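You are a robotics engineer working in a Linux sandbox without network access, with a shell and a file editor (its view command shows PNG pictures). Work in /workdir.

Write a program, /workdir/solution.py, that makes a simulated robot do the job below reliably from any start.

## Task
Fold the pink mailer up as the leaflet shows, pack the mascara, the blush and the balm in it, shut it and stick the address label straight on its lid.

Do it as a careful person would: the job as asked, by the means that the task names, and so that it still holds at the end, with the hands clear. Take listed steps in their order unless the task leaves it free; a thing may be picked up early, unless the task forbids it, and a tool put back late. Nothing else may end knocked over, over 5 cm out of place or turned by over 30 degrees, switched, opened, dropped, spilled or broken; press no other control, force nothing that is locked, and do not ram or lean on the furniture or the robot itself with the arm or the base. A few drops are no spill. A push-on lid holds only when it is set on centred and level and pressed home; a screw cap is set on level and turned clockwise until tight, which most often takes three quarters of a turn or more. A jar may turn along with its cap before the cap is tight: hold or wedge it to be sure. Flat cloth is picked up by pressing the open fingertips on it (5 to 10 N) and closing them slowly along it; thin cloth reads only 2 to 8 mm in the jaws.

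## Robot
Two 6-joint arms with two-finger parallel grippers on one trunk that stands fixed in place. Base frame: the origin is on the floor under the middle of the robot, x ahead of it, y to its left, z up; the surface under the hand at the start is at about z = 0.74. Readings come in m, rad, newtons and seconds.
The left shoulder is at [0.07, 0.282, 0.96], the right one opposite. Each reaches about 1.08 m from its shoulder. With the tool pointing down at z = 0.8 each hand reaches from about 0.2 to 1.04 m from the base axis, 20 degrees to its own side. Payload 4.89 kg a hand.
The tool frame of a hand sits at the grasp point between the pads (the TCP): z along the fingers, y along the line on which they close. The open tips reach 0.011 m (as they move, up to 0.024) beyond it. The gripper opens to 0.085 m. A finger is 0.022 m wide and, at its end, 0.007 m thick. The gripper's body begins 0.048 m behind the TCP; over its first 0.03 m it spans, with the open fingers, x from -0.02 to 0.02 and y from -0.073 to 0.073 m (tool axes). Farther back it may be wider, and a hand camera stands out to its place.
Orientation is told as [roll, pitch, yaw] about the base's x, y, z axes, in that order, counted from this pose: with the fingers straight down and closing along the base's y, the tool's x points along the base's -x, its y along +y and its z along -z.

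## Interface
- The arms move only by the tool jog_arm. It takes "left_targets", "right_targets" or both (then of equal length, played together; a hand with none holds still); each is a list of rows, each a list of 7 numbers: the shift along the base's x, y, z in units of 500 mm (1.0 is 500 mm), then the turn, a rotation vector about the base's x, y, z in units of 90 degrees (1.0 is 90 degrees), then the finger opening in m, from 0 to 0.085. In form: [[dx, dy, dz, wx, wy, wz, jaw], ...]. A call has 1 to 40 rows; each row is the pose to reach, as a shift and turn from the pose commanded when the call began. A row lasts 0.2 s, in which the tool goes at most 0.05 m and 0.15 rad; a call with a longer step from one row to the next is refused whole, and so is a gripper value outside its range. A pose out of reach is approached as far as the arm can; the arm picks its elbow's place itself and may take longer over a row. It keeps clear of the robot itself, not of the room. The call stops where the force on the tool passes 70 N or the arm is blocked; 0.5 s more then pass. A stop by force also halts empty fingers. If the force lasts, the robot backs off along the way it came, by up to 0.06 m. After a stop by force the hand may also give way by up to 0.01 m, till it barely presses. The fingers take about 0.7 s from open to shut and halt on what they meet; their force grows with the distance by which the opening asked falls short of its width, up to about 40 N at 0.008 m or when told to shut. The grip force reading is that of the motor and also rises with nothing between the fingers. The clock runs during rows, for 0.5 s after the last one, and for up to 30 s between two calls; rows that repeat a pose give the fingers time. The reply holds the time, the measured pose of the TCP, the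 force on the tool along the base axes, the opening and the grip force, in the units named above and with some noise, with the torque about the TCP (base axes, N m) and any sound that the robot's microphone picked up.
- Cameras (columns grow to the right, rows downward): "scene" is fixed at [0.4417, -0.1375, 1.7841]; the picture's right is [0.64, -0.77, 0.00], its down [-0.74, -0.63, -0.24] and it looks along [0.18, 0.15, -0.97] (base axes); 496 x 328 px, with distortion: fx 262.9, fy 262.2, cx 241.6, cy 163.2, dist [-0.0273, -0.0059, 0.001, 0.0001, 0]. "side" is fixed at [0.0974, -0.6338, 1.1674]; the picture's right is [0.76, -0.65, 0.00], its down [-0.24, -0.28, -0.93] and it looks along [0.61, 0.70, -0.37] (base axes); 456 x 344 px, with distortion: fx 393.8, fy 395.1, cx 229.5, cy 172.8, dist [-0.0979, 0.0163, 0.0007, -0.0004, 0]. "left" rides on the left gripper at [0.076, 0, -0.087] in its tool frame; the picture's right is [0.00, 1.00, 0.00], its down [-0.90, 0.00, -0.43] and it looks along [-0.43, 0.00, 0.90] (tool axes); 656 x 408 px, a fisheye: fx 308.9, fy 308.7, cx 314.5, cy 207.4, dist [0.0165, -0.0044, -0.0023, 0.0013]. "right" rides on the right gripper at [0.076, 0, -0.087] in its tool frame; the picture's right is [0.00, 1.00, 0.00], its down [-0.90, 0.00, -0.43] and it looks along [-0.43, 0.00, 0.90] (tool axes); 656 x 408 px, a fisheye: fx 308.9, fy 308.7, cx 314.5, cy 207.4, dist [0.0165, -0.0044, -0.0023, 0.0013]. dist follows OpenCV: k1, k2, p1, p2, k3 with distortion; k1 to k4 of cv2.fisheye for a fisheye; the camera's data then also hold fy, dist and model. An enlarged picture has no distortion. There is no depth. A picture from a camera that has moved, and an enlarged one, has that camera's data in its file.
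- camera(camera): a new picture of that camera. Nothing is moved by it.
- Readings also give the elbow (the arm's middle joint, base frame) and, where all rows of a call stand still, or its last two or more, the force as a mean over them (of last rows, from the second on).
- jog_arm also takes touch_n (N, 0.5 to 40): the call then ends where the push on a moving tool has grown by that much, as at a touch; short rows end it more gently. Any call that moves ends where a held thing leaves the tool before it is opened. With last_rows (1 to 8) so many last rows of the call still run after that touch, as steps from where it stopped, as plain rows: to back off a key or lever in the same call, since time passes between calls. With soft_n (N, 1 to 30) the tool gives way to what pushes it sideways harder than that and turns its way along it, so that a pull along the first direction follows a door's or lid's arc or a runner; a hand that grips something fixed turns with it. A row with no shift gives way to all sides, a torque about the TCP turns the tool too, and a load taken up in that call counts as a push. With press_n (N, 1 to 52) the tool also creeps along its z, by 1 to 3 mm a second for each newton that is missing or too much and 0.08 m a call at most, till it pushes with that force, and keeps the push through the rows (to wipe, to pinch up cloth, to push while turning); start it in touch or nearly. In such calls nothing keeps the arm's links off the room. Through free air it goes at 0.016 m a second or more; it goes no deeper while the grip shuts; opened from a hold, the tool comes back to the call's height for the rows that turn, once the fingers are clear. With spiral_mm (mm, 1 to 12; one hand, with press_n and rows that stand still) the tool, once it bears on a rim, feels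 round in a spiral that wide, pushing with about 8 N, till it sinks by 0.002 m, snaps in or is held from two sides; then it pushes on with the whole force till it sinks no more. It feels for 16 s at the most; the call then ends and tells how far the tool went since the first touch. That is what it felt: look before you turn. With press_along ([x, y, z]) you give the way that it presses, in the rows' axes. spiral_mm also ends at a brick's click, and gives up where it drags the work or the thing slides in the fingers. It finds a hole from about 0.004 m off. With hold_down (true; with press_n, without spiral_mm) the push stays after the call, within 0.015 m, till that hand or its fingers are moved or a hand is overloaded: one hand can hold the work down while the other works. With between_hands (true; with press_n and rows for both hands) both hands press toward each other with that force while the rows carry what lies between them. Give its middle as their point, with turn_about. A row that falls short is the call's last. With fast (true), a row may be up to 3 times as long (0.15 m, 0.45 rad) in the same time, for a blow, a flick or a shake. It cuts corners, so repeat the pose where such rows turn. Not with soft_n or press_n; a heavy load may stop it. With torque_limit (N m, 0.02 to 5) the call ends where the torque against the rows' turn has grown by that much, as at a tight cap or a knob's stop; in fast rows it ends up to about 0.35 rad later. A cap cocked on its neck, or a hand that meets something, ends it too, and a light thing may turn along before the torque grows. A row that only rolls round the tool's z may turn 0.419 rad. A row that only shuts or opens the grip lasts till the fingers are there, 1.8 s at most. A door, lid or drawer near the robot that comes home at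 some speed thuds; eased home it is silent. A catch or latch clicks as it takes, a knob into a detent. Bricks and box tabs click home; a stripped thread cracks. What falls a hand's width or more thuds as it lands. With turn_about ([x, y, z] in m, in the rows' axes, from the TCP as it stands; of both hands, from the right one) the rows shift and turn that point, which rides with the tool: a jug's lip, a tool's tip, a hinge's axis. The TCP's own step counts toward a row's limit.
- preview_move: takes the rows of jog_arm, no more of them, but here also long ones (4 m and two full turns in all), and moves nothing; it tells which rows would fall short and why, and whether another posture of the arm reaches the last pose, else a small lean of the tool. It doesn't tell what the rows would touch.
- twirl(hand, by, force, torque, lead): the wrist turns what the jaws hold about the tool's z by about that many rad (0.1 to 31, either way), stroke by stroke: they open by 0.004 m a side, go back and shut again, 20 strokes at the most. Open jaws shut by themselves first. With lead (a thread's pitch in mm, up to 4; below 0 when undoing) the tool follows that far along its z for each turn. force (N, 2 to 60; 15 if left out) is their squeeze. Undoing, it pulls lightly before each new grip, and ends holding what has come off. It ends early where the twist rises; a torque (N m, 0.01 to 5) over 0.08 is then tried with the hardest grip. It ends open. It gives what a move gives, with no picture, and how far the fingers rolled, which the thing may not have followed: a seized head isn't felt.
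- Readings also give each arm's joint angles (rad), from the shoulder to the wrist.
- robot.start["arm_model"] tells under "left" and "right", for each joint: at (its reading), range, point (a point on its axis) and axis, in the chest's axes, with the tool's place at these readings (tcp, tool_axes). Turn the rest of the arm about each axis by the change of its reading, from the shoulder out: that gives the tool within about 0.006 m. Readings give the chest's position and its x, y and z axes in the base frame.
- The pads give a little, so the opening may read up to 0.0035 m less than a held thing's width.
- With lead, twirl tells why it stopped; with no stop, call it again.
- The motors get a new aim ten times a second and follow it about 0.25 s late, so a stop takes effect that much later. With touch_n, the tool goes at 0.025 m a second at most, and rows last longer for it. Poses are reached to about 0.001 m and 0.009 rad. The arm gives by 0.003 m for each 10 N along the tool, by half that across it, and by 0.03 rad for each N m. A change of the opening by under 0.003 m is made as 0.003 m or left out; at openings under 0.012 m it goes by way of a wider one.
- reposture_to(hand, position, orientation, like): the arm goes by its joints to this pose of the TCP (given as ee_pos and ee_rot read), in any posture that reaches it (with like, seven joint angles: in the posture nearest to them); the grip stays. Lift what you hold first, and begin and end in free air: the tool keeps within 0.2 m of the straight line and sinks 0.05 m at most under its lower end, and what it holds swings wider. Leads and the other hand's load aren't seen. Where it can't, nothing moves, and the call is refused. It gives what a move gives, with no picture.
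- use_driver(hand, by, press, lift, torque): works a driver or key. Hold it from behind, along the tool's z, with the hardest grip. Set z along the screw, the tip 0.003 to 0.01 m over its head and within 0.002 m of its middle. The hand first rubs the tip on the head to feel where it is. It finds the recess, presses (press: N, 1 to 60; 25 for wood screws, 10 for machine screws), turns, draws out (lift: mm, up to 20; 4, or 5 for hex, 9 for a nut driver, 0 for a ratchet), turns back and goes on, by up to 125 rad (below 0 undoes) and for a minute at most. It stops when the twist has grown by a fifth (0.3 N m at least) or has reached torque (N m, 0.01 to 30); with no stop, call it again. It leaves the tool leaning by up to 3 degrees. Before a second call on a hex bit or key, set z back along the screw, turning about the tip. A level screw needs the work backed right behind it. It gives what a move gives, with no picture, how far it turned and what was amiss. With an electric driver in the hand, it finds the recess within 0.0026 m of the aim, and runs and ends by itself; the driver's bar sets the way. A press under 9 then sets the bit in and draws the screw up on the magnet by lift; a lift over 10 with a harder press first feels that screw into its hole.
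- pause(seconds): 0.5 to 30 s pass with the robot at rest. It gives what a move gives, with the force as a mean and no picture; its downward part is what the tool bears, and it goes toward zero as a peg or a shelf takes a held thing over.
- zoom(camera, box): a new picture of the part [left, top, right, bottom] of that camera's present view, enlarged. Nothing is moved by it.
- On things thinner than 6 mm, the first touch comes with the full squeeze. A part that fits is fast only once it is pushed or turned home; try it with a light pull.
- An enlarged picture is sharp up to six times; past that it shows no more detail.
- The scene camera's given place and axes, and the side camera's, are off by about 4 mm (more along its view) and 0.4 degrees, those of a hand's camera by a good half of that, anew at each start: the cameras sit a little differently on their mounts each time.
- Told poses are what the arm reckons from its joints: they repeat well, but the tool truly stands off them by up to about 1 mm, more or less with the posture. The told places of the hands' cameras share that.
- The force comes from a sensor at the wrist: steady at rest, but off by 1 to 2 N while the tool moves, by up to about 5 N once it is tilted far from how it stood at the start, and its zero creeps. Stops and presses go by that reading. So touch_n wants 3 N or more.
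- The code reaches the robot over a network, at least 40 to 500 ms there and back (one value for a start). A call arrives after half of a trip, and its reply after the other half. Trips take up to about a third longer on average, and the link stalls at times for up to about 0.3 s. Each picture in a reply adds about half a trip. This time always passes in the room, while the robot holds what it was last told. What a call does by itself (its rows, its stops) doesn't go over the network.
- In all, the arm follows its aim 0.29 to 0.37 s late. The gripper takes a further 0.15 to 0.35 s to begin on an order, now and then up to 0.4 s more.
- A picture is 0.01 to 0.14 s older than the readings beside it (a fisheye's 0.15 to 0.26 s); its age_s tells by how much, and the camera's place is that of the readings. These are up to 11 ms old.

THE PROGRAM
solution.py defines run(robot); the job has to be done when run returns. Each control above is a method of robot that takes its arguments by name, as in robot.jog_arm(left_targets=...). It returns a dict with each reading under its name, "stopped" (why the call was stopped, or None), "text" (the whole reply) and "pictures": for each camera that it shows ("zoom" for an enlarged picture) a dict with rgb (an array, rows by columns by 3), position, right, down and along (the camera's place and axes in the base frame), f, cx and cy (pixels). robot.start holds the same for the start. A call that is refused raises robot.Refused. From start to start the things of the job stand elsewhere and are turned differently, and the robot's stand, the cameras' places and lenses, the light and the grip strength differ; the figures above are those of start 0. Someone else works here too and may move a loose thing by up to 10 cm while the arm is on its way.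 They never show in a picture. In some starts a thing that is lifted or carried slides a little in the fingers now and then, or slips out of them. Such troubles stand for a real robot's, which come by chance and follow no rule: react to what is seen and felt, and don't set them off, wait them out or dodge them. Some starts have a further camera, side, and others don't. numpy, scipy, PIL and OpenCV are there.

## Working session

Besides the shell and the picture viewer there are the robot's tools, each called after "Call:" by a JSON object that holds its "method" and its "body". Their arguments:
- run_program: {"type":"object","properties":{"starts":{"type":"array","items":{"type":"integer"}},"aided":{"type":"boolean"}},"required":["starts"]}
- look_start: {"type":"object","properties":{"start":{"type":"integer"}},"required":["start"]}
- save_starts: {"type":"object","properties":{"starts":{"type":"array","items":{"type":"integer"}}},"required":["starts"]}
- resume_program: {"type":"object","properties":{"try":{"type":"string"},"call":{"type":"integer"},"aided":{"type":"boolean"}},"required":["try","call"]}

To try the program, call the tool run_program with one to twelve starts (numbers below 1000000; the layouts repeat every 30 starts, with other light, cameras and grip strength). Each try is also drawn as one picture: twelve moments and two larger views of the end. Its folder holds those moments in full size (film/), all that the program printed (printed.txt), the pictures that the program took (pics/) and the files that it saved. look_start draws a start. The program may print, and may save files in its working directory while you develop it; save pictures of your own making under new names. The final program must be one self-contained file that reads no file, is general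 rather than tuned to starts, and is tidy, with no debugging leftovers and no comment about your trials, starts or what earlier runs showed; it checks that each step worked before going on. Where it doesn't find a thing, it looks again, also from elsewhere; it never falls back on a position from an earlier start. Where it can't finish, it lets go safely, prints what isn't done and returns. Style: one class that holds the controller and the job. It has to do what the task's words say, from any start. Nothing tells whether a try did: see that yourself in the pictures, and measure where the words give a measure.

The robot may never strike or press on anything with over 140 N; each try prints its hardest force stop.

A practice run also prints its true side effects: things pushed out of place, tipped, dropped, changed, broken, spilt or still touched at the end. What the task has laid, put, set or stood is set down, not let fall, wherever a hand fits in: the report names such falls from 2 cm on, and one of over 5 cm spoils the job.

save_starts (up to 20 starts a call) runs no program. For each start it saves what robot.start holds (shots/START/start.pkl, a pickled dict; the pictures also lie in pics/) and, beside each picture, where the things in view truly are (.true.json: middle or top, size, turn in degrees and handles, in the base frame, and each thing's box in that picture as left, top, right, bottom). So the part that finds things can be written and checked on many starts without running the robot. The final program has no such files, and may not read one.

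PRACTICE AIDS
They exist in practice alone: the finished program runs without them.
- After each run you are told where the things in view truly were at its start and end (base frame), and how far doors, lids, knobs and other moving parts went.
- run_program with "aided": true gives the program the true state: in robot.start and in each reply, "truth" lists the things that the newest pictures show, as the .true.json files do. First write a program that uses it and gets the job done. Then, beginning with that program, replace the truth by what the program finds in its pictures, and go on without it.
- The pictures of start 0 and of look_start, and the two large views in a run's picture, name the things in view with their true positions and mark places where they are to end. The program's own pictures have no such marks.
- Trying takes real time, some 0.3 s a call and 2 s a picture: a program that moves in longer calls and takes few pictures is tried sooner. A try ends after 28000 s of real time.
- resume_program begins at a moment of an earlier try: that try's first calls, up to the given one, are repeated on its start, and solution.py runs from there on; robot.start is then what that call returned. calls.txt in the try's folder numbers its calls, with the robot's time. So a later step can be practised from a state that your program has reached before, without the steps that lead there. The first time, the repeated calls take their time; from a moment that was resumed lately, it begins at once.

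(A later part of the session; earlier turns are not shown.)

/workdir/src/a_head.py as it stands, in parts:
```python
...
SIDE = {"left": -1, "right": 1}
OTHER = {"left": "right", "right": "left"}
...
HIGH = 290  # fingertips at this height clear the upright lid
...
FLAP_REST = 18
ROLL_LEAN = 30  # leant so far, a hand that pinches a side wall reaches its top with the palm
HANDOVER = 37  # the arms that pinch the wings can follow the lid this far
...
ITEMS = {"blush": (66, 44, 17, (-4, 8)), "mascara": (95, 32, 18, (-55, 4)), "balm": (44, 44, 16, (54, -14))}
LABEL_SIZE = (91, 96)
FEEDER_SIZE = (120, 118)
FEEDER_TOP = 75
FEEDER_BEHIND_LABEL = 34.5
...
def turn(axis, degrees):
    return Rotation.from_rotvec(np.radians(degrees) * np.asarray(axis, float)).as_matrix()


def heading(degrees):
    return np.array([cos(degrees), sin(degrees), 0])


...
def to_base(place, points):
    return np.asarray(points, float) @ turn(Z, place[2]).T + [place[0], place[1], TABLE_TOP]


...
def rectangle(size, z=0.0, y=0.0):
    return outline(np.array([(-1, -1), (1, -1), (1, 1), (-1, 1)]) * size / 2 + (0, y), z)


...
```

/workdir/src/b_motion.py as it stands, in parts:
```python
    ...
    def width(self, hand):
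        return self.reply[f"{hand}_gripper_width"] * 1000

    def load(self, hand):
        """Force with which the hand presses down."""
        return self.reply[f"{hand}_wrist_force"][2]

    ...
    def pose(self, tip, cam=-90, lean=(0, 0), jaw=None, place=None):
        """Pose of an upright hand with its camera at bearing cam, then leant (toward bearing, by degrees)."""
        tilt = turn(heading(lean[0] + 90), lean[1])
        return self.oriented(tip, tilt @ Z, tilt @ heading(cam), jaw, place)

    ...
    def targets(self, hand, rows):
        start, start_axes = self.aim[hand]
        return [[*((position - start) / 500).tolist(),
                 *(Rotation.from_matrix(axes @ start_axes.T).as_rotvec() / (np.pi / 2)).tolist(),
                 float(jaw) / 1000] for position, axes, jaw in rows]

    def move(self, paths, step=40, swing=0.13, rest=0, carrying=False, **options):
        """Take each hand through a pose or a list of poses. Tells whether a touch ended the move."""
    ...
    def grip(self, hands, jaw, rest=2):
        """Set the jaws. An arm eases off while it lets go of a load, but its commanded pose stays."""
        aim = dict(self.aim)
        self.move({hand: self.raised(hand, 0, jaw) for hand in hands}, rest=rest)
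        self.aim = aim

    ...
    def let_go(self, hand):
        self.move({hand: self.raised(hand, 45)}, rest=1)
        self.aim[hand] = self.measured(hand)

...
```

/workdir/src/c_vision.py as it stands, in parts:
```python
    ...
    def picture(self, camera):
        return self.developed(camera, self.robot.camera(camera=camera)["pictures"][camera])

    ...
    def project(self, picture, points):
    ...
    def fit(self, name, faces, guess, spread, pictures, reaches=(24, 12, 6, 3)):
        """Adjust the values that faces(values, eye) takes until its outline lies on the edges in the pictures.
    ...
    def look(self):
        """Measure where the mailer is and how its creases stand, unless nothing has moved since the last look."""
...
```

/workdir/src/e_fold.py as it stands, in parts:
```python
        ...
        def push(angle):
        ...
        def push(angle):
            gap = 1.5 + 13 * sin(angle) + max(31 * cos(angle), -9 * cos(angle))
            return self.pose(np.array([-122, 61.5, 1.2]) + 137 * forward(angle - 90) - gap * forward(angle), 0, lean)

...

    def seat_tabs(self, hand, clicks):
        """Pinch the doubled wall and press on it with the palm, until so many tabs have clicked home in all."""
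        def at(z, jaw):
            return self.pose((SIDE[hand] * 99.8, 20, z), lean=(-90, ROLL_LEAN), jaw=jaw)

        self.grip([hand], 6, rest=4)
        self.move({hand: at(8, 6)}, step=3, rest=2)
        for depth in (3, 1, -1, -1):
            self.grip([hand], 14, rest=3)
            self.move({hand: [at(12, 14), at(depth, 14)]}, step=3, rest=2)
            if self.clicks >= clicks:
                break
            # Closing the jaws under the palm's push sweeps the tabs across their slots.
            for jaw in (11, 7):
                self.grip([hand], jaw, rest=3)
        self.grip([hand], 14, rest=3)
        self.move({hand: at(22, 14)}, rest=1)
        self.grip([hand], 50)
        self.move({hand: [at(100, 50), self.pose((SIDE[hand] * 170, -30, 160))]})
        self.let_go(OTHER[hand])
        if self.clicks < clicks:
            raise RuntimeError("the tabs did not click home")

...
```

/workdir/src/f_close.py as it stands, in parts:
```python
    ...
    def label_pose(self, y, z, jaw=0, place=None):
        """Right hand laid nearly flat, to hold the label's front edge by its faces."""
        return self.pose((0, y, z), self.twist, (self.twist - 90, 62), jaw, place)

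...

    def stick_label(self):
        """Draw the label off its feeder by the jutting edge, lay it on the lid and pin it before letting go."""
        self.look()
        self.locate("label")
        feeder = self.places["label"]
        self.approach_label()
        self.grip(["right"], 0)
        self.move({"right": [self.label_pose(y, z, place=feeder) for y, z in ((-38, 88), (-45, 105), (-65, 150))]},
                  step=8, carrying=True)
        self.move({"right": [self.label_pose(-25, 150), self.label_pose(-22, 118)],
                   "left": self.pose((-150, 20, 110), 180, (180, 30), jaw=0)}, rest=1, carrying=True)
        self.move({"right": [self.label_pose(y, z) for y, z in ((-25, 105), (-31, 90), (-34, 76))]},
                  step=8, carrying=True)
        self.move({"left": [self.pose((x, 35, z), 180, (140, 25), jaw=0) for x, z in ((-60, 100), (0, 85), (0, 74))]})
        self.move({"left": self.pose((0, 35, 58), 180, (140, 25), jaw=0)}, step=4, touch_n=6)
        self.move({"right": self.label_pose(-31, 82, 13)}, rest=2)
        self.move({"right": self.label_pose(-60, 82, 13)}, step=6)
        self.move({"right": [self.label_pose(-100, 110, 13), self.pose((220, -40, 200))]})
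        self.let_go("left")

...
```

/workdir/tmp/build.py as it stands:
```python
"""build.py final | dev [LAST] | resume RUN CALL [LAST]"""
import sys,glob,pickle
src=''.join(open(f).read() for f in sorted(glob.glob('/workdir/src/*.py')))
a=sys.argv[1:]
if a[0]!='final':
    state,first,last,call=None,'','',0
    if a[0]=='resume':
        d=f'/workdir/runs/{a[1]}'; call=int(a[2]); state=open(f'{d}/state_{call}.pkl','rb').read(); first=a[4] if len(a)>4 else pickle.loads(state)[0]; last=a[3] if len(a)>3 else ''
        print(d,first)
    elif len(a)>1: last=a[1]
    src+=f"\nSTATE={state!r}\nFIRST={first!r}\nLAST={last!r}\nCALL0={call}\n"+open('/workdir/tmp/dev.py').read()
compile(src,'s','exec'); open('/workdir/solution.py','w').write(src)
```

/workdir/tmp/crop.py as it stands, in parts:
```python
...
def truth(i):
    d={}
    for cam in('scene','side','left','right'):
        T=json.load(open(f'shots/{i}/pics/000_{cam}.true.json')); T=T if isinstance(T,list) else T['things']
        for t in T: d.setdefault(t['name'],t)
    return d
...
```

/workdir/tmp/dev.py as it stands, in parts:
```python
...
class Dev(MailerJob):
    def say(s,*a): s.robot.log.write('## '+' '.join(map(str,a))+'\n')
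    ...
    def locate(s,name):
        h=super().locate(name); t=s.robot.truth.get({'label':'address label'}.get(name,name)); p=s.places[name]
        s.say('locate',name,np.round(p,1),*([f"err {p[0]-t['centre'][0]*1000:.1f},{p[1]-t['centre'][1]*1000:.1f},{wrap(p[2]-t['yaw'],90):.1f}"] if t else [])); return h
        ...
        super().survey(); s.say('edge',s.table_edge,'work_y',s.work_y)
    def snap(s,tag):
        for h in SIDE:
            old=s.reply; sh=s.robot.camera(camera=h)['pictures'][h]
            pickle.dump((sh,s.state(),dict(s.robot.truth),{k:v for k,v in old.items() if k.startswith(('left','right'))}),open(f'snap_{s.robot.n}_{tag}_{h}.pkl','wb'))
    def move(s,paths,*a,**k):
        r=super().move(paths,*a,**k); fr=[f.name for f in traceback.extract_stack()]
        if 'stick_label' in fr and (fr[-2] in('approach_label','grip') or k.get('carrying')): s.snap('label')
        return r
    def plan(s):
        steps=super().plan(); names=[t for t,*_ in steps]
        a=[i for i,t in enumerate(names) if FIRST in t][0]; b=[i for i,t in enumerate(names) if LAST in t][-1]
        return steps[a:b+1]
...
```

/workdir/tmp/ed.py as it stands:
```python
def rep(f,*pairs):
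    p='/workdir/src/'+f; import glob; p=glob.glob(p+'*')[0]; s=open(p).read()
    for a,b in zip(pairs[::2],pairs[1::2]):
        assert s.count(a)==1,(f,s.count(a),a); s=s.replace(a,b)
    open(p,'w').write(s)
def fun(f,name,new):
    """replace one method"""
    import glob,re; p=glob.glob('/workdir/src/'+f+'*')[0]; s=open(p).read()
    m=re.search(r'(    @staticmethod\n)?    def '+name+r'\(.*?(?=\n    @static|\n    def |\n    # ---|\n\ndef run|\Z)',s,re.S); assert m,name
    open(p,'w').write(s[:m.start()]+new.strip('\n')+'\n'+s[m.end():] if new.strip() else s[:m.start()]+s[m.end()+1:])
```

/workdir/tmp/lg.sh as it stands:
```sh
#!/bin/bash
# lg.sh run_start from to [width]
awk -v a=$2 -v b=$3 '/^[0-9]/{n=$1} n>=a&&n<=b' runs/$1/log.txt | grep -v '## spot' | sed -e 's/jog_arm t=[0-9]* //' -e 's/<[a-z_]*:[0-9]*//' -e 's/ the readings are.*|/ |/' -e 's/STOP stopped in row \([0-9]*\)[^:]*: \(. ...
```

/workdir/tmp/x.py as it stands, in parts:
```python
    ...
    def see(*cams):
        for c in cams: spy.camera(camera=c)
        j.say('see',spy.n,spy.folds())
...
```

Call:
{"method": "resume_program", "body": {"try": "063_start29", "call": 175, "aided": true}}

```text
start 29: the program ran to its end; ended at 610 s after 60 calls; force stops 0; side effects: none; picture: runs/064_start29/film.png
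truly, at the start (base frame, m): pink mailer middle [0.695, 0.011, 0.741], turned -137.0 degrees; mascara middle [0.613, 0.328, 0.749], turned -71.0 degrees; pink mailer inside top [0.697, 0.008, 0.743], turned -137.0 degrees; blush middle [0.798, 0.27, 0.748], turned -41.0 degrees; balm middle [0.628, -0.225, 0.748], turned -116.0 degrees; address label middle [0.739, -0.312, 0.815], turned -97.0 degrees; pink mailer right inner wall middle [0.546, -0.13, 0.741], turned to 0.0 degrees (shut 90.0, open 0.0); pink mailer right wall top middle [0.571, -0.106, 0.741], turned to 0.0 degrees (shut 90.0, open 0.0); pink mailer right outer wall middle [0.597, -0.082, 0.741], turned to 0.0 degrees (shut 90.0, open 0.0); pink mailer right back ear middle [0.665, -0.143, 0.741], turned to 0.0 degrees (shut 90.0, open 0.0); pink mailer right front ear middle [0.539, -0.01, 0.741], turned to -0.0 degrees (shut 90.0, open 0.0); pink mailer right lid wing middle [0.738, -0.203, 0.741], turned to 0.0 degrees (shut 90.0, open 0.0); pink mailer back wall middle [0.759, -0.057, 0.741], turned to -0.0 degrees (shut 90.0, open 0.0); pink mailer front wall middle [0.631, 0.078, 0.741], turned to 0.0 degrees (shut 90.0, open 0.0); label feeder middle [0.774, -0.317, 0.777], turned -97.0 degrees; pink mailer left front ear middle [0.724, 0.165, 0.741], turned to -0.0 degrees (shut 90.0, open 0.0)
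truly, at the end (base frame, m): pink mailer middle [0.544, 0.021, 0.741], turned -91.0 degrees; mascara middle [0.62, 0.35, 0.749], turned -71.0 degrees; pink mailer inside top [0.548, 0.021, 0.743], turned -91.0 degrees; blush middle [0.799, 0.29, 0.748], turned -42.0 degrees; balm middle [0.619, -0.27, 0.748], turned -115.0 degrees; address label middle [0.739, -0.312, 0.815], turned -97.0 degrees; pink mailer tuck flap middle [0.608, 0.02, 0.952], turned to 1.3 degrees (shut 90.0, open 0.0); pink mailer left lid wing middle [0.602, 0.135, 0.866], turned to 16.6 degrees (shut 90.0, open 0.0); pink mailer right lid wing middle [0.606, -0.095, 0.865], turned to 0.1 degrees (shut 90.0, open 0.0); pink mailer lid middle [0.607, 0.02, 0.864], turned to -0.4 degrees (shut 90.0, open 0.0); pink mailer left wall top middle [0.545, 0.121, 0.805], turned to 85.9 degrees (shut 90.0, open 0.0); pink mailer right wall top middle [0.542, -0.079, 0.805], turned to 85.7 degrees (shut 90.0, open 0.0); pink mailer right back ear middle [0.577, -0.08, 0.772], turned to 89.5 degrees (shut 90.0, open 0.0); pink mailer left back ear middle [0.579, 0.121, 0.772], turned to 89.5 degrees (shut 90.0, open 0.0); pink mailer left inner wall middle [0.545, 0.117, 0.774], turned to 93.5 degrees (shut 90.0, open 0.0); pink mailer right inner wall middle [0.542, -0.075, 0.774], turned to 93.7 degrees (shut 90.0, open 0.0)
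truly, parts that move: pink mailer right inner wall turns from 90 (shut) to 0 (open) degrees: 0 at the start, 0 to 109 on the way, 93.7 at the end; pink mailer right wall top turns from 90 (shut) to 0 (open) degrees: 0 at the start, 0 to 99.5 on the way, 85.7 at the end; pink mailer right outer wall turns from 90 (shut) to 0 (open) degrees: 0 at the start, 0 to 90.4 on the way, 89.6 at the end; pink mailer right back ear turns from 90 (shut) to 0 (open) degrees: 0 at the start, -0.9 to 136.3 on the way, 89.5 at the end; pink mailer right front ear turns from 90 (shut) to 0 (open) degrees: -0 at the start, -0.1 to 138.6 on the way, 89.5 at the end; pink mailer right lid wing turns from 90 (shut) to 0 (open) degrees: 0 at the start, 0 to 0.1 on the way, 0.1 at the end; pink mailer back wall turns from 90 (shut) to 0 (open) degrees: -0 at the start, -0.4 to 87.6 on the way, 87.4 at the end; pink mailer front wall turns from 90 (shut) to 0 (open) degrees: 0 at the start, 0 to 134.1 on the way, 90.1 at the end
calls 235 t=608 real 235s M544,21,-91 Bwall=87 LLwing=17 LWtop=86 LIwall=94 RWtop=86 RIwall=94
```

```bash
cd /workdir; grep -E 'seat_tabs|click|## look' runs/064_start29/log.txt | sed -e 's/jog_arm t=[0-9]* //' -e 's/<[a-z_]*:[0-9]*//g' -e 's/STOP.*|/STOP |/' -e 's/ R\[[^]]*\] F\[[^]]*\] w2[0-9.]* g0//' -e 's/[LR][FB]ear=[0-9]* //g' -e 's/[FB]wall=[0-9]* //g' -e 's/LLwing=[0-9]* //'| cut -c1-150; grep -n "balm\|spot" runs/063_start14/log.txt | head -12
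```

```text
## look share 0.94 at [467.1, 19.5, -90.1] err -0.9,0.5,-0.1 Fwall 58 Bwall 58 LFear 75 LBear 67/72 LLwing 16/17 LOwall 41 RFear 72 RBear 67/72 ROwall
## look share 0.93 at [541.1, 20.0, -90.3] err -0.9,1.0,-0.3 Fwall 58/60 Bwall 58/58 LFear 75/74 LBear 66/72 LLwing 16/17 LOwall 39/38 RFear 72/72 RBe
201 grip:256 L[-100,21,20] F[-2,-2,6] w9.6 g12 | M542,20,-90 LWtop=71 LIwall=109 ROwall=32
202 seat_tabs:949 L[-100,21,14] F[-3,-1,17] w9.6 g14heard: click, click | M542,20,-90 LWtop=81 LIwall=100 ROwall=31
203 grip:256 L[-100,21,14] F[0,0,2] w13.5 g0 | M542,20,-90 LWtop=81 LIwall=98 ROwall=31
204 seat_tabs:952 L[-99,20,8] F[0,-2,16] w13.5 g0 | M542,20,-90 LWtop=86 LIwall=94 ROwall=31
205 grip:256 L[-99,20,8] F[0,-2,16] w13.5 g0 | M542,20,-90 LWtop=86 LIwall=94 ROwall=31
206 seat_tabs:959 L[-100,21,22] F[0,0,1] w13.5 g0 | M542,20,-90 LWtop=86 LIwall=94 ROwall=30
207 grip:256 L[-100,19,25] F[0,-1,1] w49.7 g0 | M542,20,-90 LWtop=86 LIwall=94 ROwall=30
208 seat_tabs:961 L[-170,-30,163] F[0,0,0] w49.7 g0 | M542,20,-90 LWtop=86 LIwall=94 ROwall=30
209 let_go:268 | M542,20,-91 LWtop=86 LIwall=94 ROwall=30
## look share 0.89 at [541.6, 21.0, -90.6] err -0.4,1.0,0.4 Bwall 86/86 LLwing 17/17 RFear 71/85 RBear 67/79 ROwall 31/30
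## look share 0.89 at [541.6, 21.0, -90.6] err -0.4,1.0,0.4 Bwall 86/86 LLwing 17/17 RFear 72/85 RBear 67/79 ROwall 31/30
223 grip:256 R[101,20,20] F[0,-1,4] w9.6 g12 | M543,20,-90 LWtop=86 LIwall=94 RWtop=71 RIwall=109
224 seat_tabs:949 R[100,21,15] F[1,-1,15] w9.6 g12heard: click, click | M543,21,-91 LWtop=86 LIwall=94 RWtop=81 RIwall=100
225 grip:256 R[100,21,15] F[0,0,0] w13.5 g0 | M543,21,-91 LWtop=86 LIwall=94 RWtop=81 RIwall=98
226 seat_tabs:952 R[99,19,9] F[0,-2,14] w13.5 g0 | M544,21,-91 LWtop=86 LIwall=94 RWtop=86 RIwall=94
227 grip:256 R[99,20,9] F[0,-2,14] w13.5 g0 | M544,21,-91 LWtop=86 LIwall=94 RWtop=86 RIwall=94
228 seat_tabs:959 R[100,20,22] F[0,0,0] w13.5 g0 | M544,21,-91 LWtop=86 LIwall=94 RWtop=86 RIwall=94
229 grip:256 R[100,19,25] F[0,0,0] w49.7 g0 | M544,21,-91 LWtop=86 LIwall=94 RWtop=86 RIwall=94
230 seat_tabs:961 R[170,-30,163] F[1,0,0] w49.7 g0 | M544,21,-91 LWtop=86 LIwall=94 RWtop=86 RIwall=94
231 let_go:268 L[-30,-5,157] F[0,0,0] w0.0 g30 | M544,21,-91 LWtop=86 LIwall=94 RWtop=86 RIwall=94
## look share 0.77 at [544.0, 21.4, -90.4] err 0.0,0.4,0.6 LLwing 15/17
## look share 0.77 at [544.0, 21.4, -90.4] err 0.0,0.4,0.6 LLwing 15/17
4:## spot mailer [656.  12. -70.] 0.92
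5:## spot label [ 760. -296. -110.] 0.34
6:## spot blush [ 600.  340. -130.] 0.9
7:## spot mascara [832. 352. -10.] 0.89
8:## spot balm [ 864. -132.  -90.] 0.91
10:## spot label [ 772. -296. -110.] 0.68
16:## spot label [ 768. -292. -105.] 0.73
24:## spot balm [ 864. -132.  -90.] 0.88
25:## measure balm [ 0.9 -1.5  1.8] 0.75
26:## locate balm [ 864.9 -133.5  -88.2] err -1.1,0.5,-16.2
36:## spot balm [ 820. -160.  -90.] 0.87
37:## measure balm [1.2 1.1 0.2] 0.81
```

```bash
cd /workdir; cat tmp/x.py; cat > exp.py <<'E'
def exp(j, see):
    j.places['mailer']=np.array([543.,19.5,-90.])
    j.jaw['left']=6
    j.seat_tabs('left',2)
E
grep "## look" runs/063_start29/log.txt | tail -5 | cut -c1-80
```

```text
"""x.py RUN STATECALL CALL exp.py : build an experiment that starts at CALL with the state saved at STATECALL"""
import sys,glob
run,sc,call,exp=sys.argv[1:5]
src=''.join(open(f).read() for f in sorted(glob.glob('/workdir/src/*.py')))
state=open(f'/workdir/runs/{run}/state_{sc}.pkl','rb').read()
src+=f"\nSTATE={state!r}\nFIRST=''\nLAST=''\nCALL0={call}\n"+open('/workdir/tmp/dev.py').read()+'''
def run(robot):
    spy=Spy(robot); j=spy.job=Dev(spy); st=pickle.loads(STATE)[1]
    for k in('aim','jaw'): st.pop(k)
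    vars(j).update(st)
    def see(*cams):
        for c in cams: spy.camera(camera=c)
        j.say('see',spy.n,spy.folds())
    try: exp(j,see)
    except Exception: traceback.print_exc(); print(traceback.format_exc()[-600:])
'''+open(exp).read()
compile(src,'s','exec'); open('/workdir/solution.py','w').write(src)
## look share 0.94 at [467.1, 19.4, -90.1] err -0.9,0.4,-0.1 Fwall 58/60 Bwall 5
## look share 0.93 at [542.8, 20.0, -90.3] err -0.2,1.0,-0.3 Fwall 58/60 Bwall 5
## look share 0.93 at [542.7, 23.6, -89.8] err -1.3,0.6,0.2 Fwall 69/70 Bwall 67
## look share 0.90 at [533.7, 13.6, -85.0] err -0.3,1.6,-0.0 Fwall 69/70 Bwall 6
## look share 0.90 at [525.3, 8.3, -81.2] err -0.7,1.3,-0.2 Fwall 69/70 Bwall 66
```

```bash
cd /workdir && sed -i 's/543.,19.5,-90./542.8,20.0,-90.3/' exp.py && python3 tmp/x.py 063_start29 175 196 exp.py
```

```text
(no output)
```

Call:
{"method": "resume_program", "body": {"try": "063_start29", "call": 196, "aided": true}}

```text
start 29: the program ran to its end; ended at 574 s after 23 calls; force stops 0; side effects: none; picture: runs/065_start29/film.png
truly, at the start (base frame, m): pink mailer middle [0.695, 0.011, 0.741], turned -137.0 degrees; mascara middle [0.613, 0.328, 0.749], turned -71.0 degrees; pink mailer inside top [0.697, 0.008, 0.743], turned -137.0 degrees; blush middle [0.798, 0.27, 0.748], turned -41.0 degrees; balm middle [0.628, -0.225, 0.748], turned -116.0 degrees; address label middle [0.739, -0.312, 0.815], turned -97.0 degrees; pink mailer right inner wall middle [0.546, -0.13, 0.741], turned to 0.0 degrees (shut 90.0, open 0.0); pink mailer right wall top middle [0.571, -0.106, 0.741], turned to 0.0 degrees (shut 90.0, open 0.0); pink mailer right outer wall middle [0.597, -0.082, 0.741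], turned to 0.0 degrees (shut 90.0, open 0.0); pink mailer right back ear middle [0.665, -0.143, 0.741], turned to 0.0 degrees (shut 90.0, open 0.0); pink mailer right front ear middle [0.539, -0.01, 0.741], turned to -0.0 degrees (shut 90.0, open 0.0); pink mailer right lid wing middle [0.738, -0.203, 0.741], turned to 0.0 degrees (shut 90.0, open 0.0); pink mailer back wall middle [0.759, -0.057, 0.741], turned to -0.0 degrees (shut 90.0, open 0.0); pink mailer front wall middle [0.631, 0.078, 0.741], turned to 0.0 degrees (shut 90.0, open 0.0); label feeder middle [0.774, -0.317, 0.777], turned -97.0 degrees; pink mailer left front ear middle [0.724, 0.165, 0.741], turned to -0.0 degrees (shut 90.0, open 0.0)
truly, at the end (base frame, m): pink mailer middle [0.544, 0.022, 0.741], turned -90.0 degrees; mascara middle [0.62, 0.35, 0.749], turned -71.0 degrees; pink mailer inside top [0.548, 0.021, 0.743], turned -90.0 degrees; blush middle [0.799, 0.29, 0.748], turned -42.0 degrees; balm middle [0.619, -0.27, 0.748], turned -115.0 degrees; address label middle [0.739, -0.312, 0.815], turned -97.0 degrees; pink mailer right front ear middle [0.497, -0.086, 0.779], turned to 72.8 degrees (shut 90.0, open 0.0); pink mailer right wall top middle [0.544, -0.134, 0.782], turned to 1.1 degrees (shut 90.0, open 0.0); pink mailer right back ear middle [0.593, -0.087, 0.78], turned to 71.6 degrees (shut 90.0, open 0.0); pink mailer right inner wall middle [0.544, -0.161, 0.804], turned to 1.1 degrees (shut 90.0, open 0.0); pink mailer right outer wall middle [0.544, -0.107, 0.761], turned to 37.7 degrees (shut 90.0, open 0.0); pink mailer right lid wing middle [0.654, -0.094, 0.855], turned to 0.1 degrees (shut 90.0, open 0.0); pink mailer left inner wall middle [0.544, 0.129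, 0.81], turned to 65.8 degrees (shut 90.0, open 0.0); pink mailer left wall top middle [0.544, 0.159, 0.798], turned to 39.8 degrees (shut 90.0, open 0.0); pink mailer front wall middle [0.472, 0.022, 0.771], turned to 70.3 degrees (shut 90.0, open 0.0); pink mailer lid middle [0.654, 0.021, 0.854], turned to 0.1 degrees (shut 90.0, open 0.0)
truly, parts that move: pink mailer right inner wall turns from 90 (shut) to 0 (open) degrees: 0 at the start, 0 to 1.4 on the way, 1.1 at the end; pink mailer right wall top turns from 90 (shut) to 0 (open) degrees: 0 at the start, 0 to 1.3 on the way, 1.1 at the end; pink mailer right outer wall turns from 90 (shut) to 0 (open) degrees: 0 at the start, 0 to 40.4 on the way, 37.7 at the end; pink mailer right back ear turns from 90 (shut) to 0 (open) degrees: 0 at the start, 0 to 92 on the way, 71.6 at the end; pink mailer right front ear turns from 90 (shut) to 0 (open) degrees: -0 at the start, -0 to 94.2 on the way, 72.8 at the end; pink mailer right lid wing turns from 90 (shut) to 0 (open) degrees: 0 at the start, 0 to 0.1 on the way, 0.1 at the end; pink mailer back wall turns from 90 (shut) to 0 (open) degrees: -0 at the start, -0 to 86.3 on the way, 86.3 at the end; pink mailer front wall turns from 90 (shut) to 0 (open) degrees: 0 at the start, 0 to 91.3 on the way, 70.3 at the end
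Traceback (most recent call last):
  File "solution.py", line 1268, in run
    try: exp(j,see)
         ~~~^^^^^^^
  File "solution.py", line 1273, in exp
    j.seat_tabs('left',2)
    ~~~~~~~~~~~^^^^^^^^^^
  File "solution.py", line 964, in seat_tabs
    raise RuntimeError("the tabs did not click home")
RuntimeError: the tabs did not click home
Traceback (most recent call last):
  File "solution.py", line 1268, in run
    try: exp(j,see)
         ~~~^^^^^^^
  File "solution.py", line 1273, in exp
    j.seat_tabs('left',2)
    ~~~~~~~~~~~^^^^^^^^^^
  File "solution.py", line 964, in seat_tabs
    raise RuntimeError("the tabs did not click home")
RuntimeError: the tabs did not click home
```

```bash
cd /workdir && cat > tmp/seat.sh <<'E'
#!/bin/bash
grep -E 'seat_tabs|click' runs/$1/log.txt | sed -e 's/jog_arm t=[0-9]* //' -e 's/<[a-z_]*:[0-9]*//g' -e 's/STOP.*|/STOP |/' -e 's/ R\[[^]]*\] F\[[^]]*\] w2[0-9.]* g0//' -e 's/[LR][FB]ear=[0-9]* //g' -e 's/[FB]wall=[0-9]* //g' -e 's/LLwing=[0-9]* //'| cut -c1-130
E
chmod +x tmp/seat.sh; tmp/seat.sh 065_start29
```

```text
197 grip:256 L[-99,20,18] F[3,0,1] w9.1 g10 | M544,19,-90 LWtop=69 LIwall=111 ROwall=38
198 seat_tabs:949 L[-100,20,14] F[2,-2,13] w9.1 g10 | M544,19,-90 LWtop=69 LIwall=111 ROwall=38
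199 grip:256 L[-100,20,14] F[1,1,2] w14.0 g1 | M544,19,-90 LWtop=67 LIwall=110 ROwall=38
200 seat_tabs:952 L[-100,19,10] F[-1,-2,18] w13.5 g0 | M544,19,-90 LWtop=69 LIwall=109 ROwall=38
201 grip:256 L[-100,20,10] F[0,0,19] w11.2 g2 | M544,19,-90 LWtop=69 LIwall=109 ROwall=38
202 grip:256 L[-100,19,10] F[0,-1,19] w9.1 g8 | M544,19,-90 LWtop=70 LIwall=110 ROwall=38
203 grip:256 L[-100,19,10] F[0,0,3] w14.0 g0 | M544,19,-90 LWtop=68 LIwall=110 ROwall=38
204 seat_tabs:952 L[-100,19,10] F[0,-2,22] w14.0 g0 | M544,19,-90 LWtop=70 LIwall=108 ROwall=38
205 grip:256 L[-100,19,9] F[2,-1,21] w11.7 g2 | M544,19,-90 LWtop=70 LIwall=109 ROwall=38
206 grip:256 L[-100,19,10] F[-1,-2,21] w9.1 g5 | M544,19,-90 LWtop=70 LIwall=110 ROwall=38
207 grip:256 L[-100,19,10] F[0,0,3] w14.0 g1 | M544,19,-90 LWtop=68 LIwall=110 ROwall=38
208 seat_tabs:952 L[-100,19,9] F[0,-5,26] w14.0 g0 | M544,19,-90 LWtop=70 LIwall=108 ROwall=38
209 grip:256 L[-99,19,9] F[0,-2,25] w11.7 g2 | M544,19,-90 LWtop=70 LIwall=108 ROwall=38
210 grip:256 L[-100,19,9] F[1,-2,26] w9.1 g16 | M544,19,-90 LWtop=70 LIwall=110 ROwall=38
211 grip:256 L[-100,19,10] F[0,0,3] w14.3 g1 | M544,19,-90 LWtop=68 LIwall=109 ROwall=38
212 seat_tabs:952 L[-100,19,9] F[0,-3,27] w14.3 g0 | M544,19,-90 LWtop=70 LIwall=108 ROwall=38
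213 grip:256 L[-99,19,9] F[0,-4,26] w11.7 g3 | M544,19,-90 LWtop=70 LIwall=108 ROwall=38
214 grip:256 L[-99,19,9] F[2,-2,26] w10.4 g11 | M544,19,-90 LWtop=69 LIwall=110 ROwall=38
215 grip:256 L[-100,19,10] F[0,0,3] w14.0 g0 | M544,19,-90 LWtop=68 LIwall=110 ROwall=38
216 seat_tabs:959 L[-100,20,22] F[1,0,1] w14.0 g1 | M544,21,-90 tilt1 LWtop=66 LIwall=110 ROwall=38
217 grip:256 L[-100,18,25] F[0,0,2] w49.9 g0 | M544,21,-90 LOwall=88 LWtop=58 LIwall=96 ROwall=38
218 seat_tabs:961 L[-171,-30,163] F[0,0,0] w49.9 g0 | M544,22,-90 LOwall=88 LWtop=58 LIwall=66 ROwall=38
219 let_go:268 | M544,22,-90 LOwall=88 LWtop=40 LIwall=66 ROwall=38
```

```bash
cd /workdir; cat > exp.py <<'E'
def exp(j, see):
    j.places['mailer']=np.array([542.8,20.0,-90.3])
    def at(z,jaw,lean=30): return j.pose((-99.8,20,z),lean=(-90,lean),jaw=jaw)
    j.grip(['left'],6,rest=3)
    j.grip(['left'],14,rest=3)
    j.grip(['left'],10.5,rest=3)
    j.move({'left':at(18,10.5,34)},rest=2); see()
    for d in (8,2,-3,-8,-12):
        j.move({'left':at(d,10.5,34)},step=3,rest=2); see()
        if j.clicks>=2: break
    j.move({'left':at(22,10.5,34)},rest=2)
E
python3 tmp/x.py 063_start29 175 196 exp.py
```

```text
(no output)
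```

Call:
{"method": "resume_program", "body": {"try": "063_start29", "call": 196, "aided": true}}

```text
start 29: the program ran to its end; ended at 534 s after 8 calls; force stops 0; side effects: gv box right back ear is still touched; gv box right front ear is still touched; picture: runs/066_start29/film.png
truly, at the start (base frame, m): pink mailer middle [0.695, 0.011, 0.741], turned -137.0 degrees; mascara middle [0.613, 0.328, 0.749], turned -71.0 degrees; pink mailer inside top [0.697, 0.008, 0.743], turned -137.0 degrees; blush middle [0.798, 0.27, 0.748], turned -41.0 degrees; balm middle [0.628, -0.225, 0.748], turned -116.0 degrees; address label middle [0.739, -0.312, 0.815], turned -97.0 degrees; pink mailer right inner wall middle [0.546, -0.13, 0.741], turned to 0.0 degrees (shut 90.0, open 0.0); pink mailer right wall top middle [0.571, -0.106, 0.741], turned to 0.0 degrees (shut 90.0, open 0.0); pink mailer right outer wall middle [0.597, -0.082, 0.741], turned to 0.0 degrees (shut 90.0, open 0.0); pink mailer right back ear middle [0.665, -0.143, 0.741], turned to 0.0 degrees (shut 90.0, open 0.0); pink mailer right front ear middle [0.539, -0.01, 0.741], turned to -0.0 degrees (shut 90.0, open 0.0); pink mailer right lid wing middle [0.738, -0.203, 0.741], turned to 0.0 degrees (shut 90.0, open 0.0); pink mailer back wall middle [0.759, -0.057, 0.741], turned to -0.0 degrees (shut 90.0, open 0.0); pink mailer front wall middle [0.631, 0.078, 0.741], turned to 0.0 degrees (shut 90.0, open 0.0); label feeder middle [0.774, -0.317, 0.777], turned -97.0 degrees; pink mailer left front ear middle [0.724, 0.165, 0.741], turned to -0.0 degrees (shut 90.0, open 0.0)
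truly, at the end (base frame, m): pink mailer middle [0.544, 0.02, 0.741], turned -90.0 degrees; mascara middle [0.62, 0.35, 0.749], turned -71.0 degrees; pink mailer inside top [0.548, 0.02, 0.743], turned -90.0 degrees; blush middle [0.799, 0.29, 0.748], turned -42.0 degrees; balm middle [0.619, -0.27, 0.748], turned -115.0 degrees; address label middle [0.739, -0.312, 0.815], turned -97.0 degrees; pink mailer left inner wall middle [0.545, 0.117, 0.773], turned to 87.6 degrees (shut 90.0, open 0.0); pink mailer left outer wall middle [0.545, 0.124, 0.773], turned to 89.6 degrees (shut 90.0, open 0.0); pink mailer left wall top middle [0.545, 0.12, 0.804], turned to 91.7 degrees (shut 90.0, open 0.0); pink mailer left front ear middle [0.511, 0.12, 0.771], turned to 89.6 degrees (shut 90.0, open 0.0); pink mailer right front ear middle [0.511, -0.081, 0.771], turned to 87.9 degrees (shut 90.0, open 0.0); pink mailer right back ear middle [0.58, -0.082, 0.773], turned to 86.0 degrees (shut 90.0, open 0.0); pink mailer right outer wall middle [0.544, -0.108, 0.761], turned to 37.9 degrees (shut 90.0, open 0.0); pink mailer right wall top middle [0.544, -0.135, 0.782], turned to 1.1 degrees (shut 90.0, open 0.0); pink mailer right inner wall middle [0.544, -0.162, 0.805], turned to 1.2 degrees (shut 90.0, open 0.0); pink mailer right lid wing middle [0.611, -0.095, 0.865], turned to 0.1 degrees (shut 90.0, open 0.0)
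truly, parts that move: pink mailer right inner wall turns from 90 (shut) to 0 (open) degrees: 0 at the start, 0 to 1.2 on the way, 1.2 at the end; pink mailer right wall top turns from 90 (shut) to 0 (open) degrees: 0 at the start, 0 to 1.1 on the way, 1.1 at the end; pink mailer right outer wall turns from 90 (shut) to 0 (open) degrees: 0 at the start, 0 to 37.9 on the way, 37.9 at the end; pink mailer right back ear turns from 90 (shut) to 0 (open) degrees: 0 at the start, 0 to 89.4 on the way, 86 at the end; pink mailer right front ear turns from 90 (shut) to 0 (open) degrees: -0 at the start, -0 to 91.2 on the way, 87.9 at the end; pink mailer right lid wing turns from 90 (shut) to 0 (open) degrees: 0 at the start, 0 to 0.1 on the way, 0.1 at the end; pink mailer back wall turns from 90 (shut) to 0 (open) degrees: -0 at the start, -0 to -0 on the way, -0 at the end; pink mailer front wall turns from 90 (shut) to 0 (open) degrees: 0 at the start, 0 to 0 on the way, 0 at the end
```

```bash
cd /workdir && tmp/lg.sh 066_start29 0 300 170 | grep -v "## see"
```

```text
197 grip:256 L[-99,20,18] F[3,0,1] w9.1 R[100,1,52] F[0,0,7] w28.9 | M544,19,-90 LWt69 LIw111 ROw38
198 grip:256 L[-100,21,18] F[1,0,1] w14.0 R[100,1,52] F[0,0,7] w28.9 | M545,19,-90 LWt67 LIw110 ROw38
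199 grip:256 L[-100,21,18] F[1,0,1] w11.2 R[100,1,52] F[0,0,7] w28.9 | M545,19,-90 LWt67 LIw112 ROw38
200 exp:1276 L[-101,20,18] F[1,0,1] w11.2 R[100,1,52] F[0,0,7] w28.9 | M544,19,-90 LWt67 LIw112 RBe88 ROw38
201 exp:1278 L[-100,19,13] F[2,-2,14] w11.2 R[100,1,52] F[0,0,6] w28.9 | M544,19,-90 LWt69 LIw110 RBe88 ROw38
202 exp:1278 L[-100,19,12] F[2,-2,27] w11.2 R[100,1,52] F[0,0,6] w28.9 | M544,19,-90 LWt71 LIw108 RBe88 ROw38
203 exp:1278 L[-100,19,10] F[1,-4,34] w10.9 R[100,1,51] F[1,-1,6] w28.9 g0heard: click, click | M544,19,-90 LWt93 LIw88 RBe88 ROw38
204 exp:1280 L[-100,20,22] F[0,-1,1] w10.9 R[100,1,51] F[2,-1,7] w28.9 | M544,20,-90 LWt92 LIw88 RFe88 RBe86 ROw38
```

```bash
cd /workdir; python3 - <<'E'
import sys; sys.path.insert(0,'tmp')
from ed import *
rep('a','ROLL_LEAN = 30','ROLL_LEAN = 34')
fun('e','seat_tabs','''
    def seat_tabs(self, hand, clicks):
        """Straddle the doubled wall and press on it with the palm, until so many tabs have clicked home in all."""
        def at(z, jaw):
            return self.pose((SIDE[hand] * 99.8, 20, z), lean=(-90, ROLL_LEAN), jaw=jaw)

        self.grip([hand], 6, rest=4)
        # A pinch lines the tabs up with their slots, but its friction takes up part of the push.
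        for depth, jaw in ((3, 10.5), (-4, 10.5), (-6, 7), (-11, 10.5)):
            if jaw != self.jaw[hand]:
                self.grip([hand], jaw, rest=3)
            self.move({hand: at(depth, jaw)}, step=3, rest=2)
            if self.clicks >= clicks:
                break
        self.grip([hand], 14, rest=3)
        self.move({hand: at(22, 14)}, rest=1)
        self.grip([hand], 50)
        self.move({hand: [at(100, 50), self.pose((SIDE[hand] * 170, -30, 160))]})
        self.let_go(OTHER[hand])
        if self.clicks < clicks:
            raise RuntimeError("the tabs did not click home")
''')
E
ls runs/063_start14/snap*; python3 - <<'E'
import pickle,glob,cv2,numpy as np
fs=sorted(glob.glob('/workdir/runs/063_start14/snap*right.pkl'))+sorted(glob.glob('/workdir/runs/063_start14/snap*left.pkl'))[-2:-1]
ims=[]
for f in fs:
    sh,st,tr,rd=pickle.load(open(f,'rb')); im=np.ascontiguousarray(sh['rgb'][...,::-1]); cv2.putText(im,f.split('/')[-1],(5,20),0,.6,(0,255,0),2); ims.append(im)
    print(f.split('/')[-1], tr['address label'].get('centre'),tr['address label'].get('yaw'),tr['address label'].get('tilt'), round(rd['right_gripper_width']*1000,2))
while len(ims)%2: ims.append(ims[0]*0)
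cv2.imwrite('/workdir/tmp/a.png',np.vstack([np.hstack(ims[i:i+2]) for i in range(0,len(ims),2)]))
E
```

```text
runs/063_start14/snap_322_label_left.pkl
runs/063_start14/snap_323_label_right.pkl
runs/063_start14/snap_325_label_left.pkl
runs/063_start14/snap_326_label_right.pkl
runs/063_start14/snap_328_label_left.pkl
runs/063_start14/snap_329_label_right.pkl
runs/063_start14/snap_331_label_left.pkl
runs/063_start14/snap_332_label_right.pkl
runs/063_start14/snap_334_label_left.pkl
runs/063_start14/snap_335_label_right.pkl
snap_323_label_right.pkl [0.772, -0.293, 0.815] -107.0 0 29.9
snap_326_label_right.pkl [0.773, -0.293, 0.822] -107.0 0 0.3
snap_329_label_right.pkl [0.737, -0.282, 0.869] -107.0 36 0.3
snap_332_label_right.pkl [0.645, 0.019, 0.837] -91.0 36 0.3
snap_335_label_right.pkl [0.641, 0.019, 0.814] -91.0 2 0.3
snap_331_label_left.pkl [0.645, 0.019, 0.837] -91.0 36 0.3
```

View /workdir/tmp/a.png

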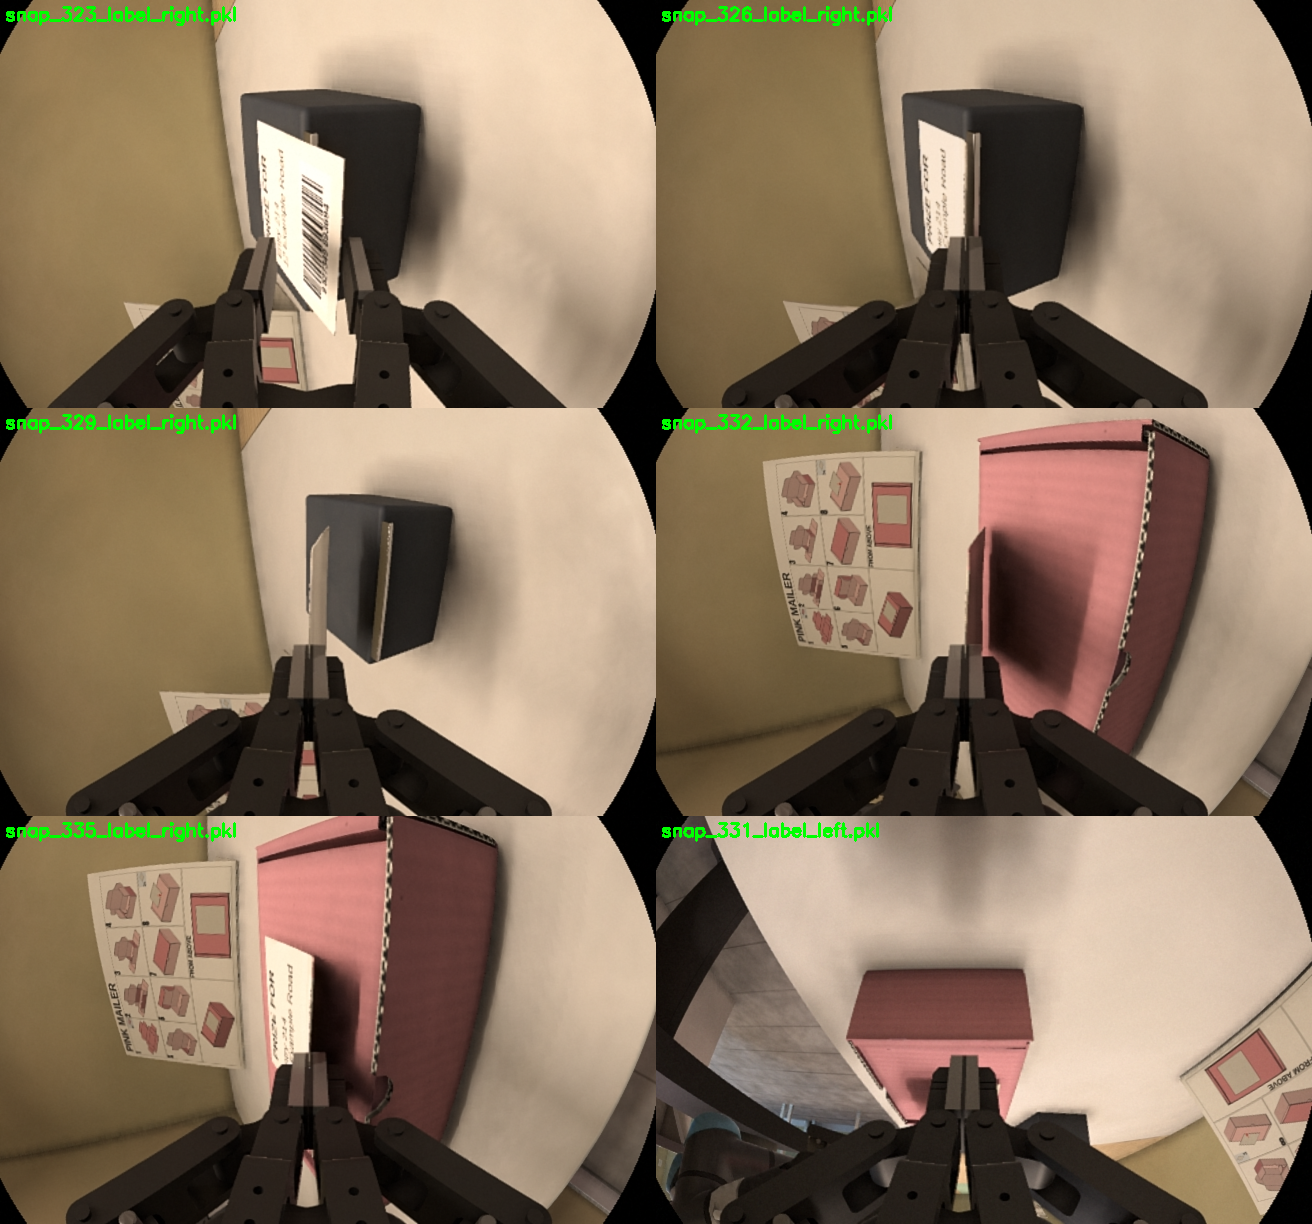

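```bash
cd /workdir && cat runs/06[0-3]*/log.txt | grep -o ' w[01]\.[0-9] g[0-9]*' | awk '{print $1}' | sort | uniq -c; python3 - <<'E'
import sys; sys.path.insert(0,'tmp')
from ed import *
rep('a','''LABEL_SIZE = (91, 96)
''','''LABEL_SIZE = (91, 96)
LABEL_PINCH = 35  # how far in front of the label's middle the fingertips hold it
''')
fun('f','approach_label','''
    def take_label(self):
        """Pinch the label's jutting edge, squarely or, where the arm would meet the robot, from one side."""
        self.locate("label")
        feeder = self.places["label"]
        for self.twist in (0, -15, -30, 15):
            path = [self.pose((0, -100, 170), -45, (-90, 30), 30, feeder),
                    *(self.label_pose(y, z, 30, feeder) for y, z in ((-85, 125), (-70, 81), (-LABEL_PINCH, 81)))]
            if "fall short" not in self.robot.preview_move(right_targets=self.targets("right", path))["text"]:
                break
        else:
            raise RuntimeError("the label is out of reach")
        self.move({"right": path[:2]})
        if self.move({"right": path[2:]}, rest=1, touch_n=6):
            raise RuntimeError("the hand met the feeder")
        self.grip(["right"], 0)
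        self.move({"right": [self.label_pose(y, z, place=feeder) for y, z in ((-38, 88), (-45, 105), (-65, 150))]},
                  step=8, carrying=True)

    def aim_label(self):
        """Hold the label over the lid and see how it sits in the fingers. Gives the frame to lay it straight in."""
        mailer, tip = self.places["mailer"], np.array([0, -25, 130])

        def faces(values, eye):
            x, y, spin, droop = values
            sheet = rectangle(LABEL_SIZE) @ turn(Z, spin).T + (x, y + LABEL_PINCH, 0)
            return [to_base(mailer, tip + sheet @ turn(heading(self.twist), -droop).T)]

        self.move({"right": [self.label_pose(tip[1], z) for z in (150, tip[2])]}, carrying=True)
        self.move({"left": self.pose((-70, 0, HIGH), 180, jaw=85)}, rest=2)
        values, share = self.fit("stuck label", faces, [0, 0, 0, 36], [10, 10, 10, 4], [self.picture("left")])
        if share > 0.4:
            bearing = mailer[2] - values[2]
            return (*to_base((*mailer[:2], bearing), (-values[0], -values[1], 0))[:2], bearing)
        if self.width("right") < 0.1:
            raise RuntimeError("the label is not in the fingers")
        return mailer
''')
fun('f','stick_label','''
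    def stick_label(self):
        """Draw the label off its feeder, lay it on the lid from its far edge on, and pin it before letting go."""
        self.look()
        self.take_label()
        hold = partial(self.label_pose, place=self.aim_label())
        self.move({"left": [self.pose((-160, 20, z), 180, (180, 30), jaw=0) for z in (230, 110)]})
        self.move({"right": [hold(y, z) for y, z in ((-22, 118), (-25, 105), (-31, 90), (-34, 76))]},
                  step=8, carrying=True)
        self.move({"left": [self.pose((x, 35, z), 180, (140, 25), jaw=0) for x, z in ((-60, 100), (0, 85), (0, 74))]})
        self.move({"left": self.pose((0, 35, 58), 180, (140, 25), jaw=0)}, step=4, touch_n=6)
        self.move({"right": hold(-31, 82, 13)}, rest=2)
        self.move({"right": hold(-60, 82, 13)}, step=6)
        self.move({"right": [hold(-100, 110, 13), self.pose((220, -40, 200))]})
        self.let_go("left")
''')
s=open('tmp/dev.py').read()
a=s.index("    def snap(s,tag):"); b=s.index("    def plan(s):")
s=s[:a]+'''    def fit(s,name,faces,guess,spread,pictures,*a):
        v,sh=super().fit(name,faces,guess,spread,pictures,*a)
        if name=='stuck label':
            s.say('held label',np.round(v,1),round(sh,2),s.robot.truth.get('address label'))
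            im=np.ascontiguousarray(pictures[0]['rgb'][...,::-1])
            for q in s.project(pictures[0],faces(v,None)[0]): cv2.circle(im,(int(q[0]),int(q[1])),1,(0,255,0),-1)
            cv2.imwrite('held.png',im)
        return v,sh
'''+s[b:]
open('tmp/dev.py','w').write(s)
E
grep STEP runs/063_start13/log.txt | tail -3; python3 tmp/build.py resume 063_start13 277
```

```text
   1237 w0.0
      6 w0.3
      8 w0.4
      1 w1.5
## STEP shut the lid call 277
## STEP shut the lid call 293
## STEP shut the lid call 303
/workdir/runs/063_start13 shut the lid
```

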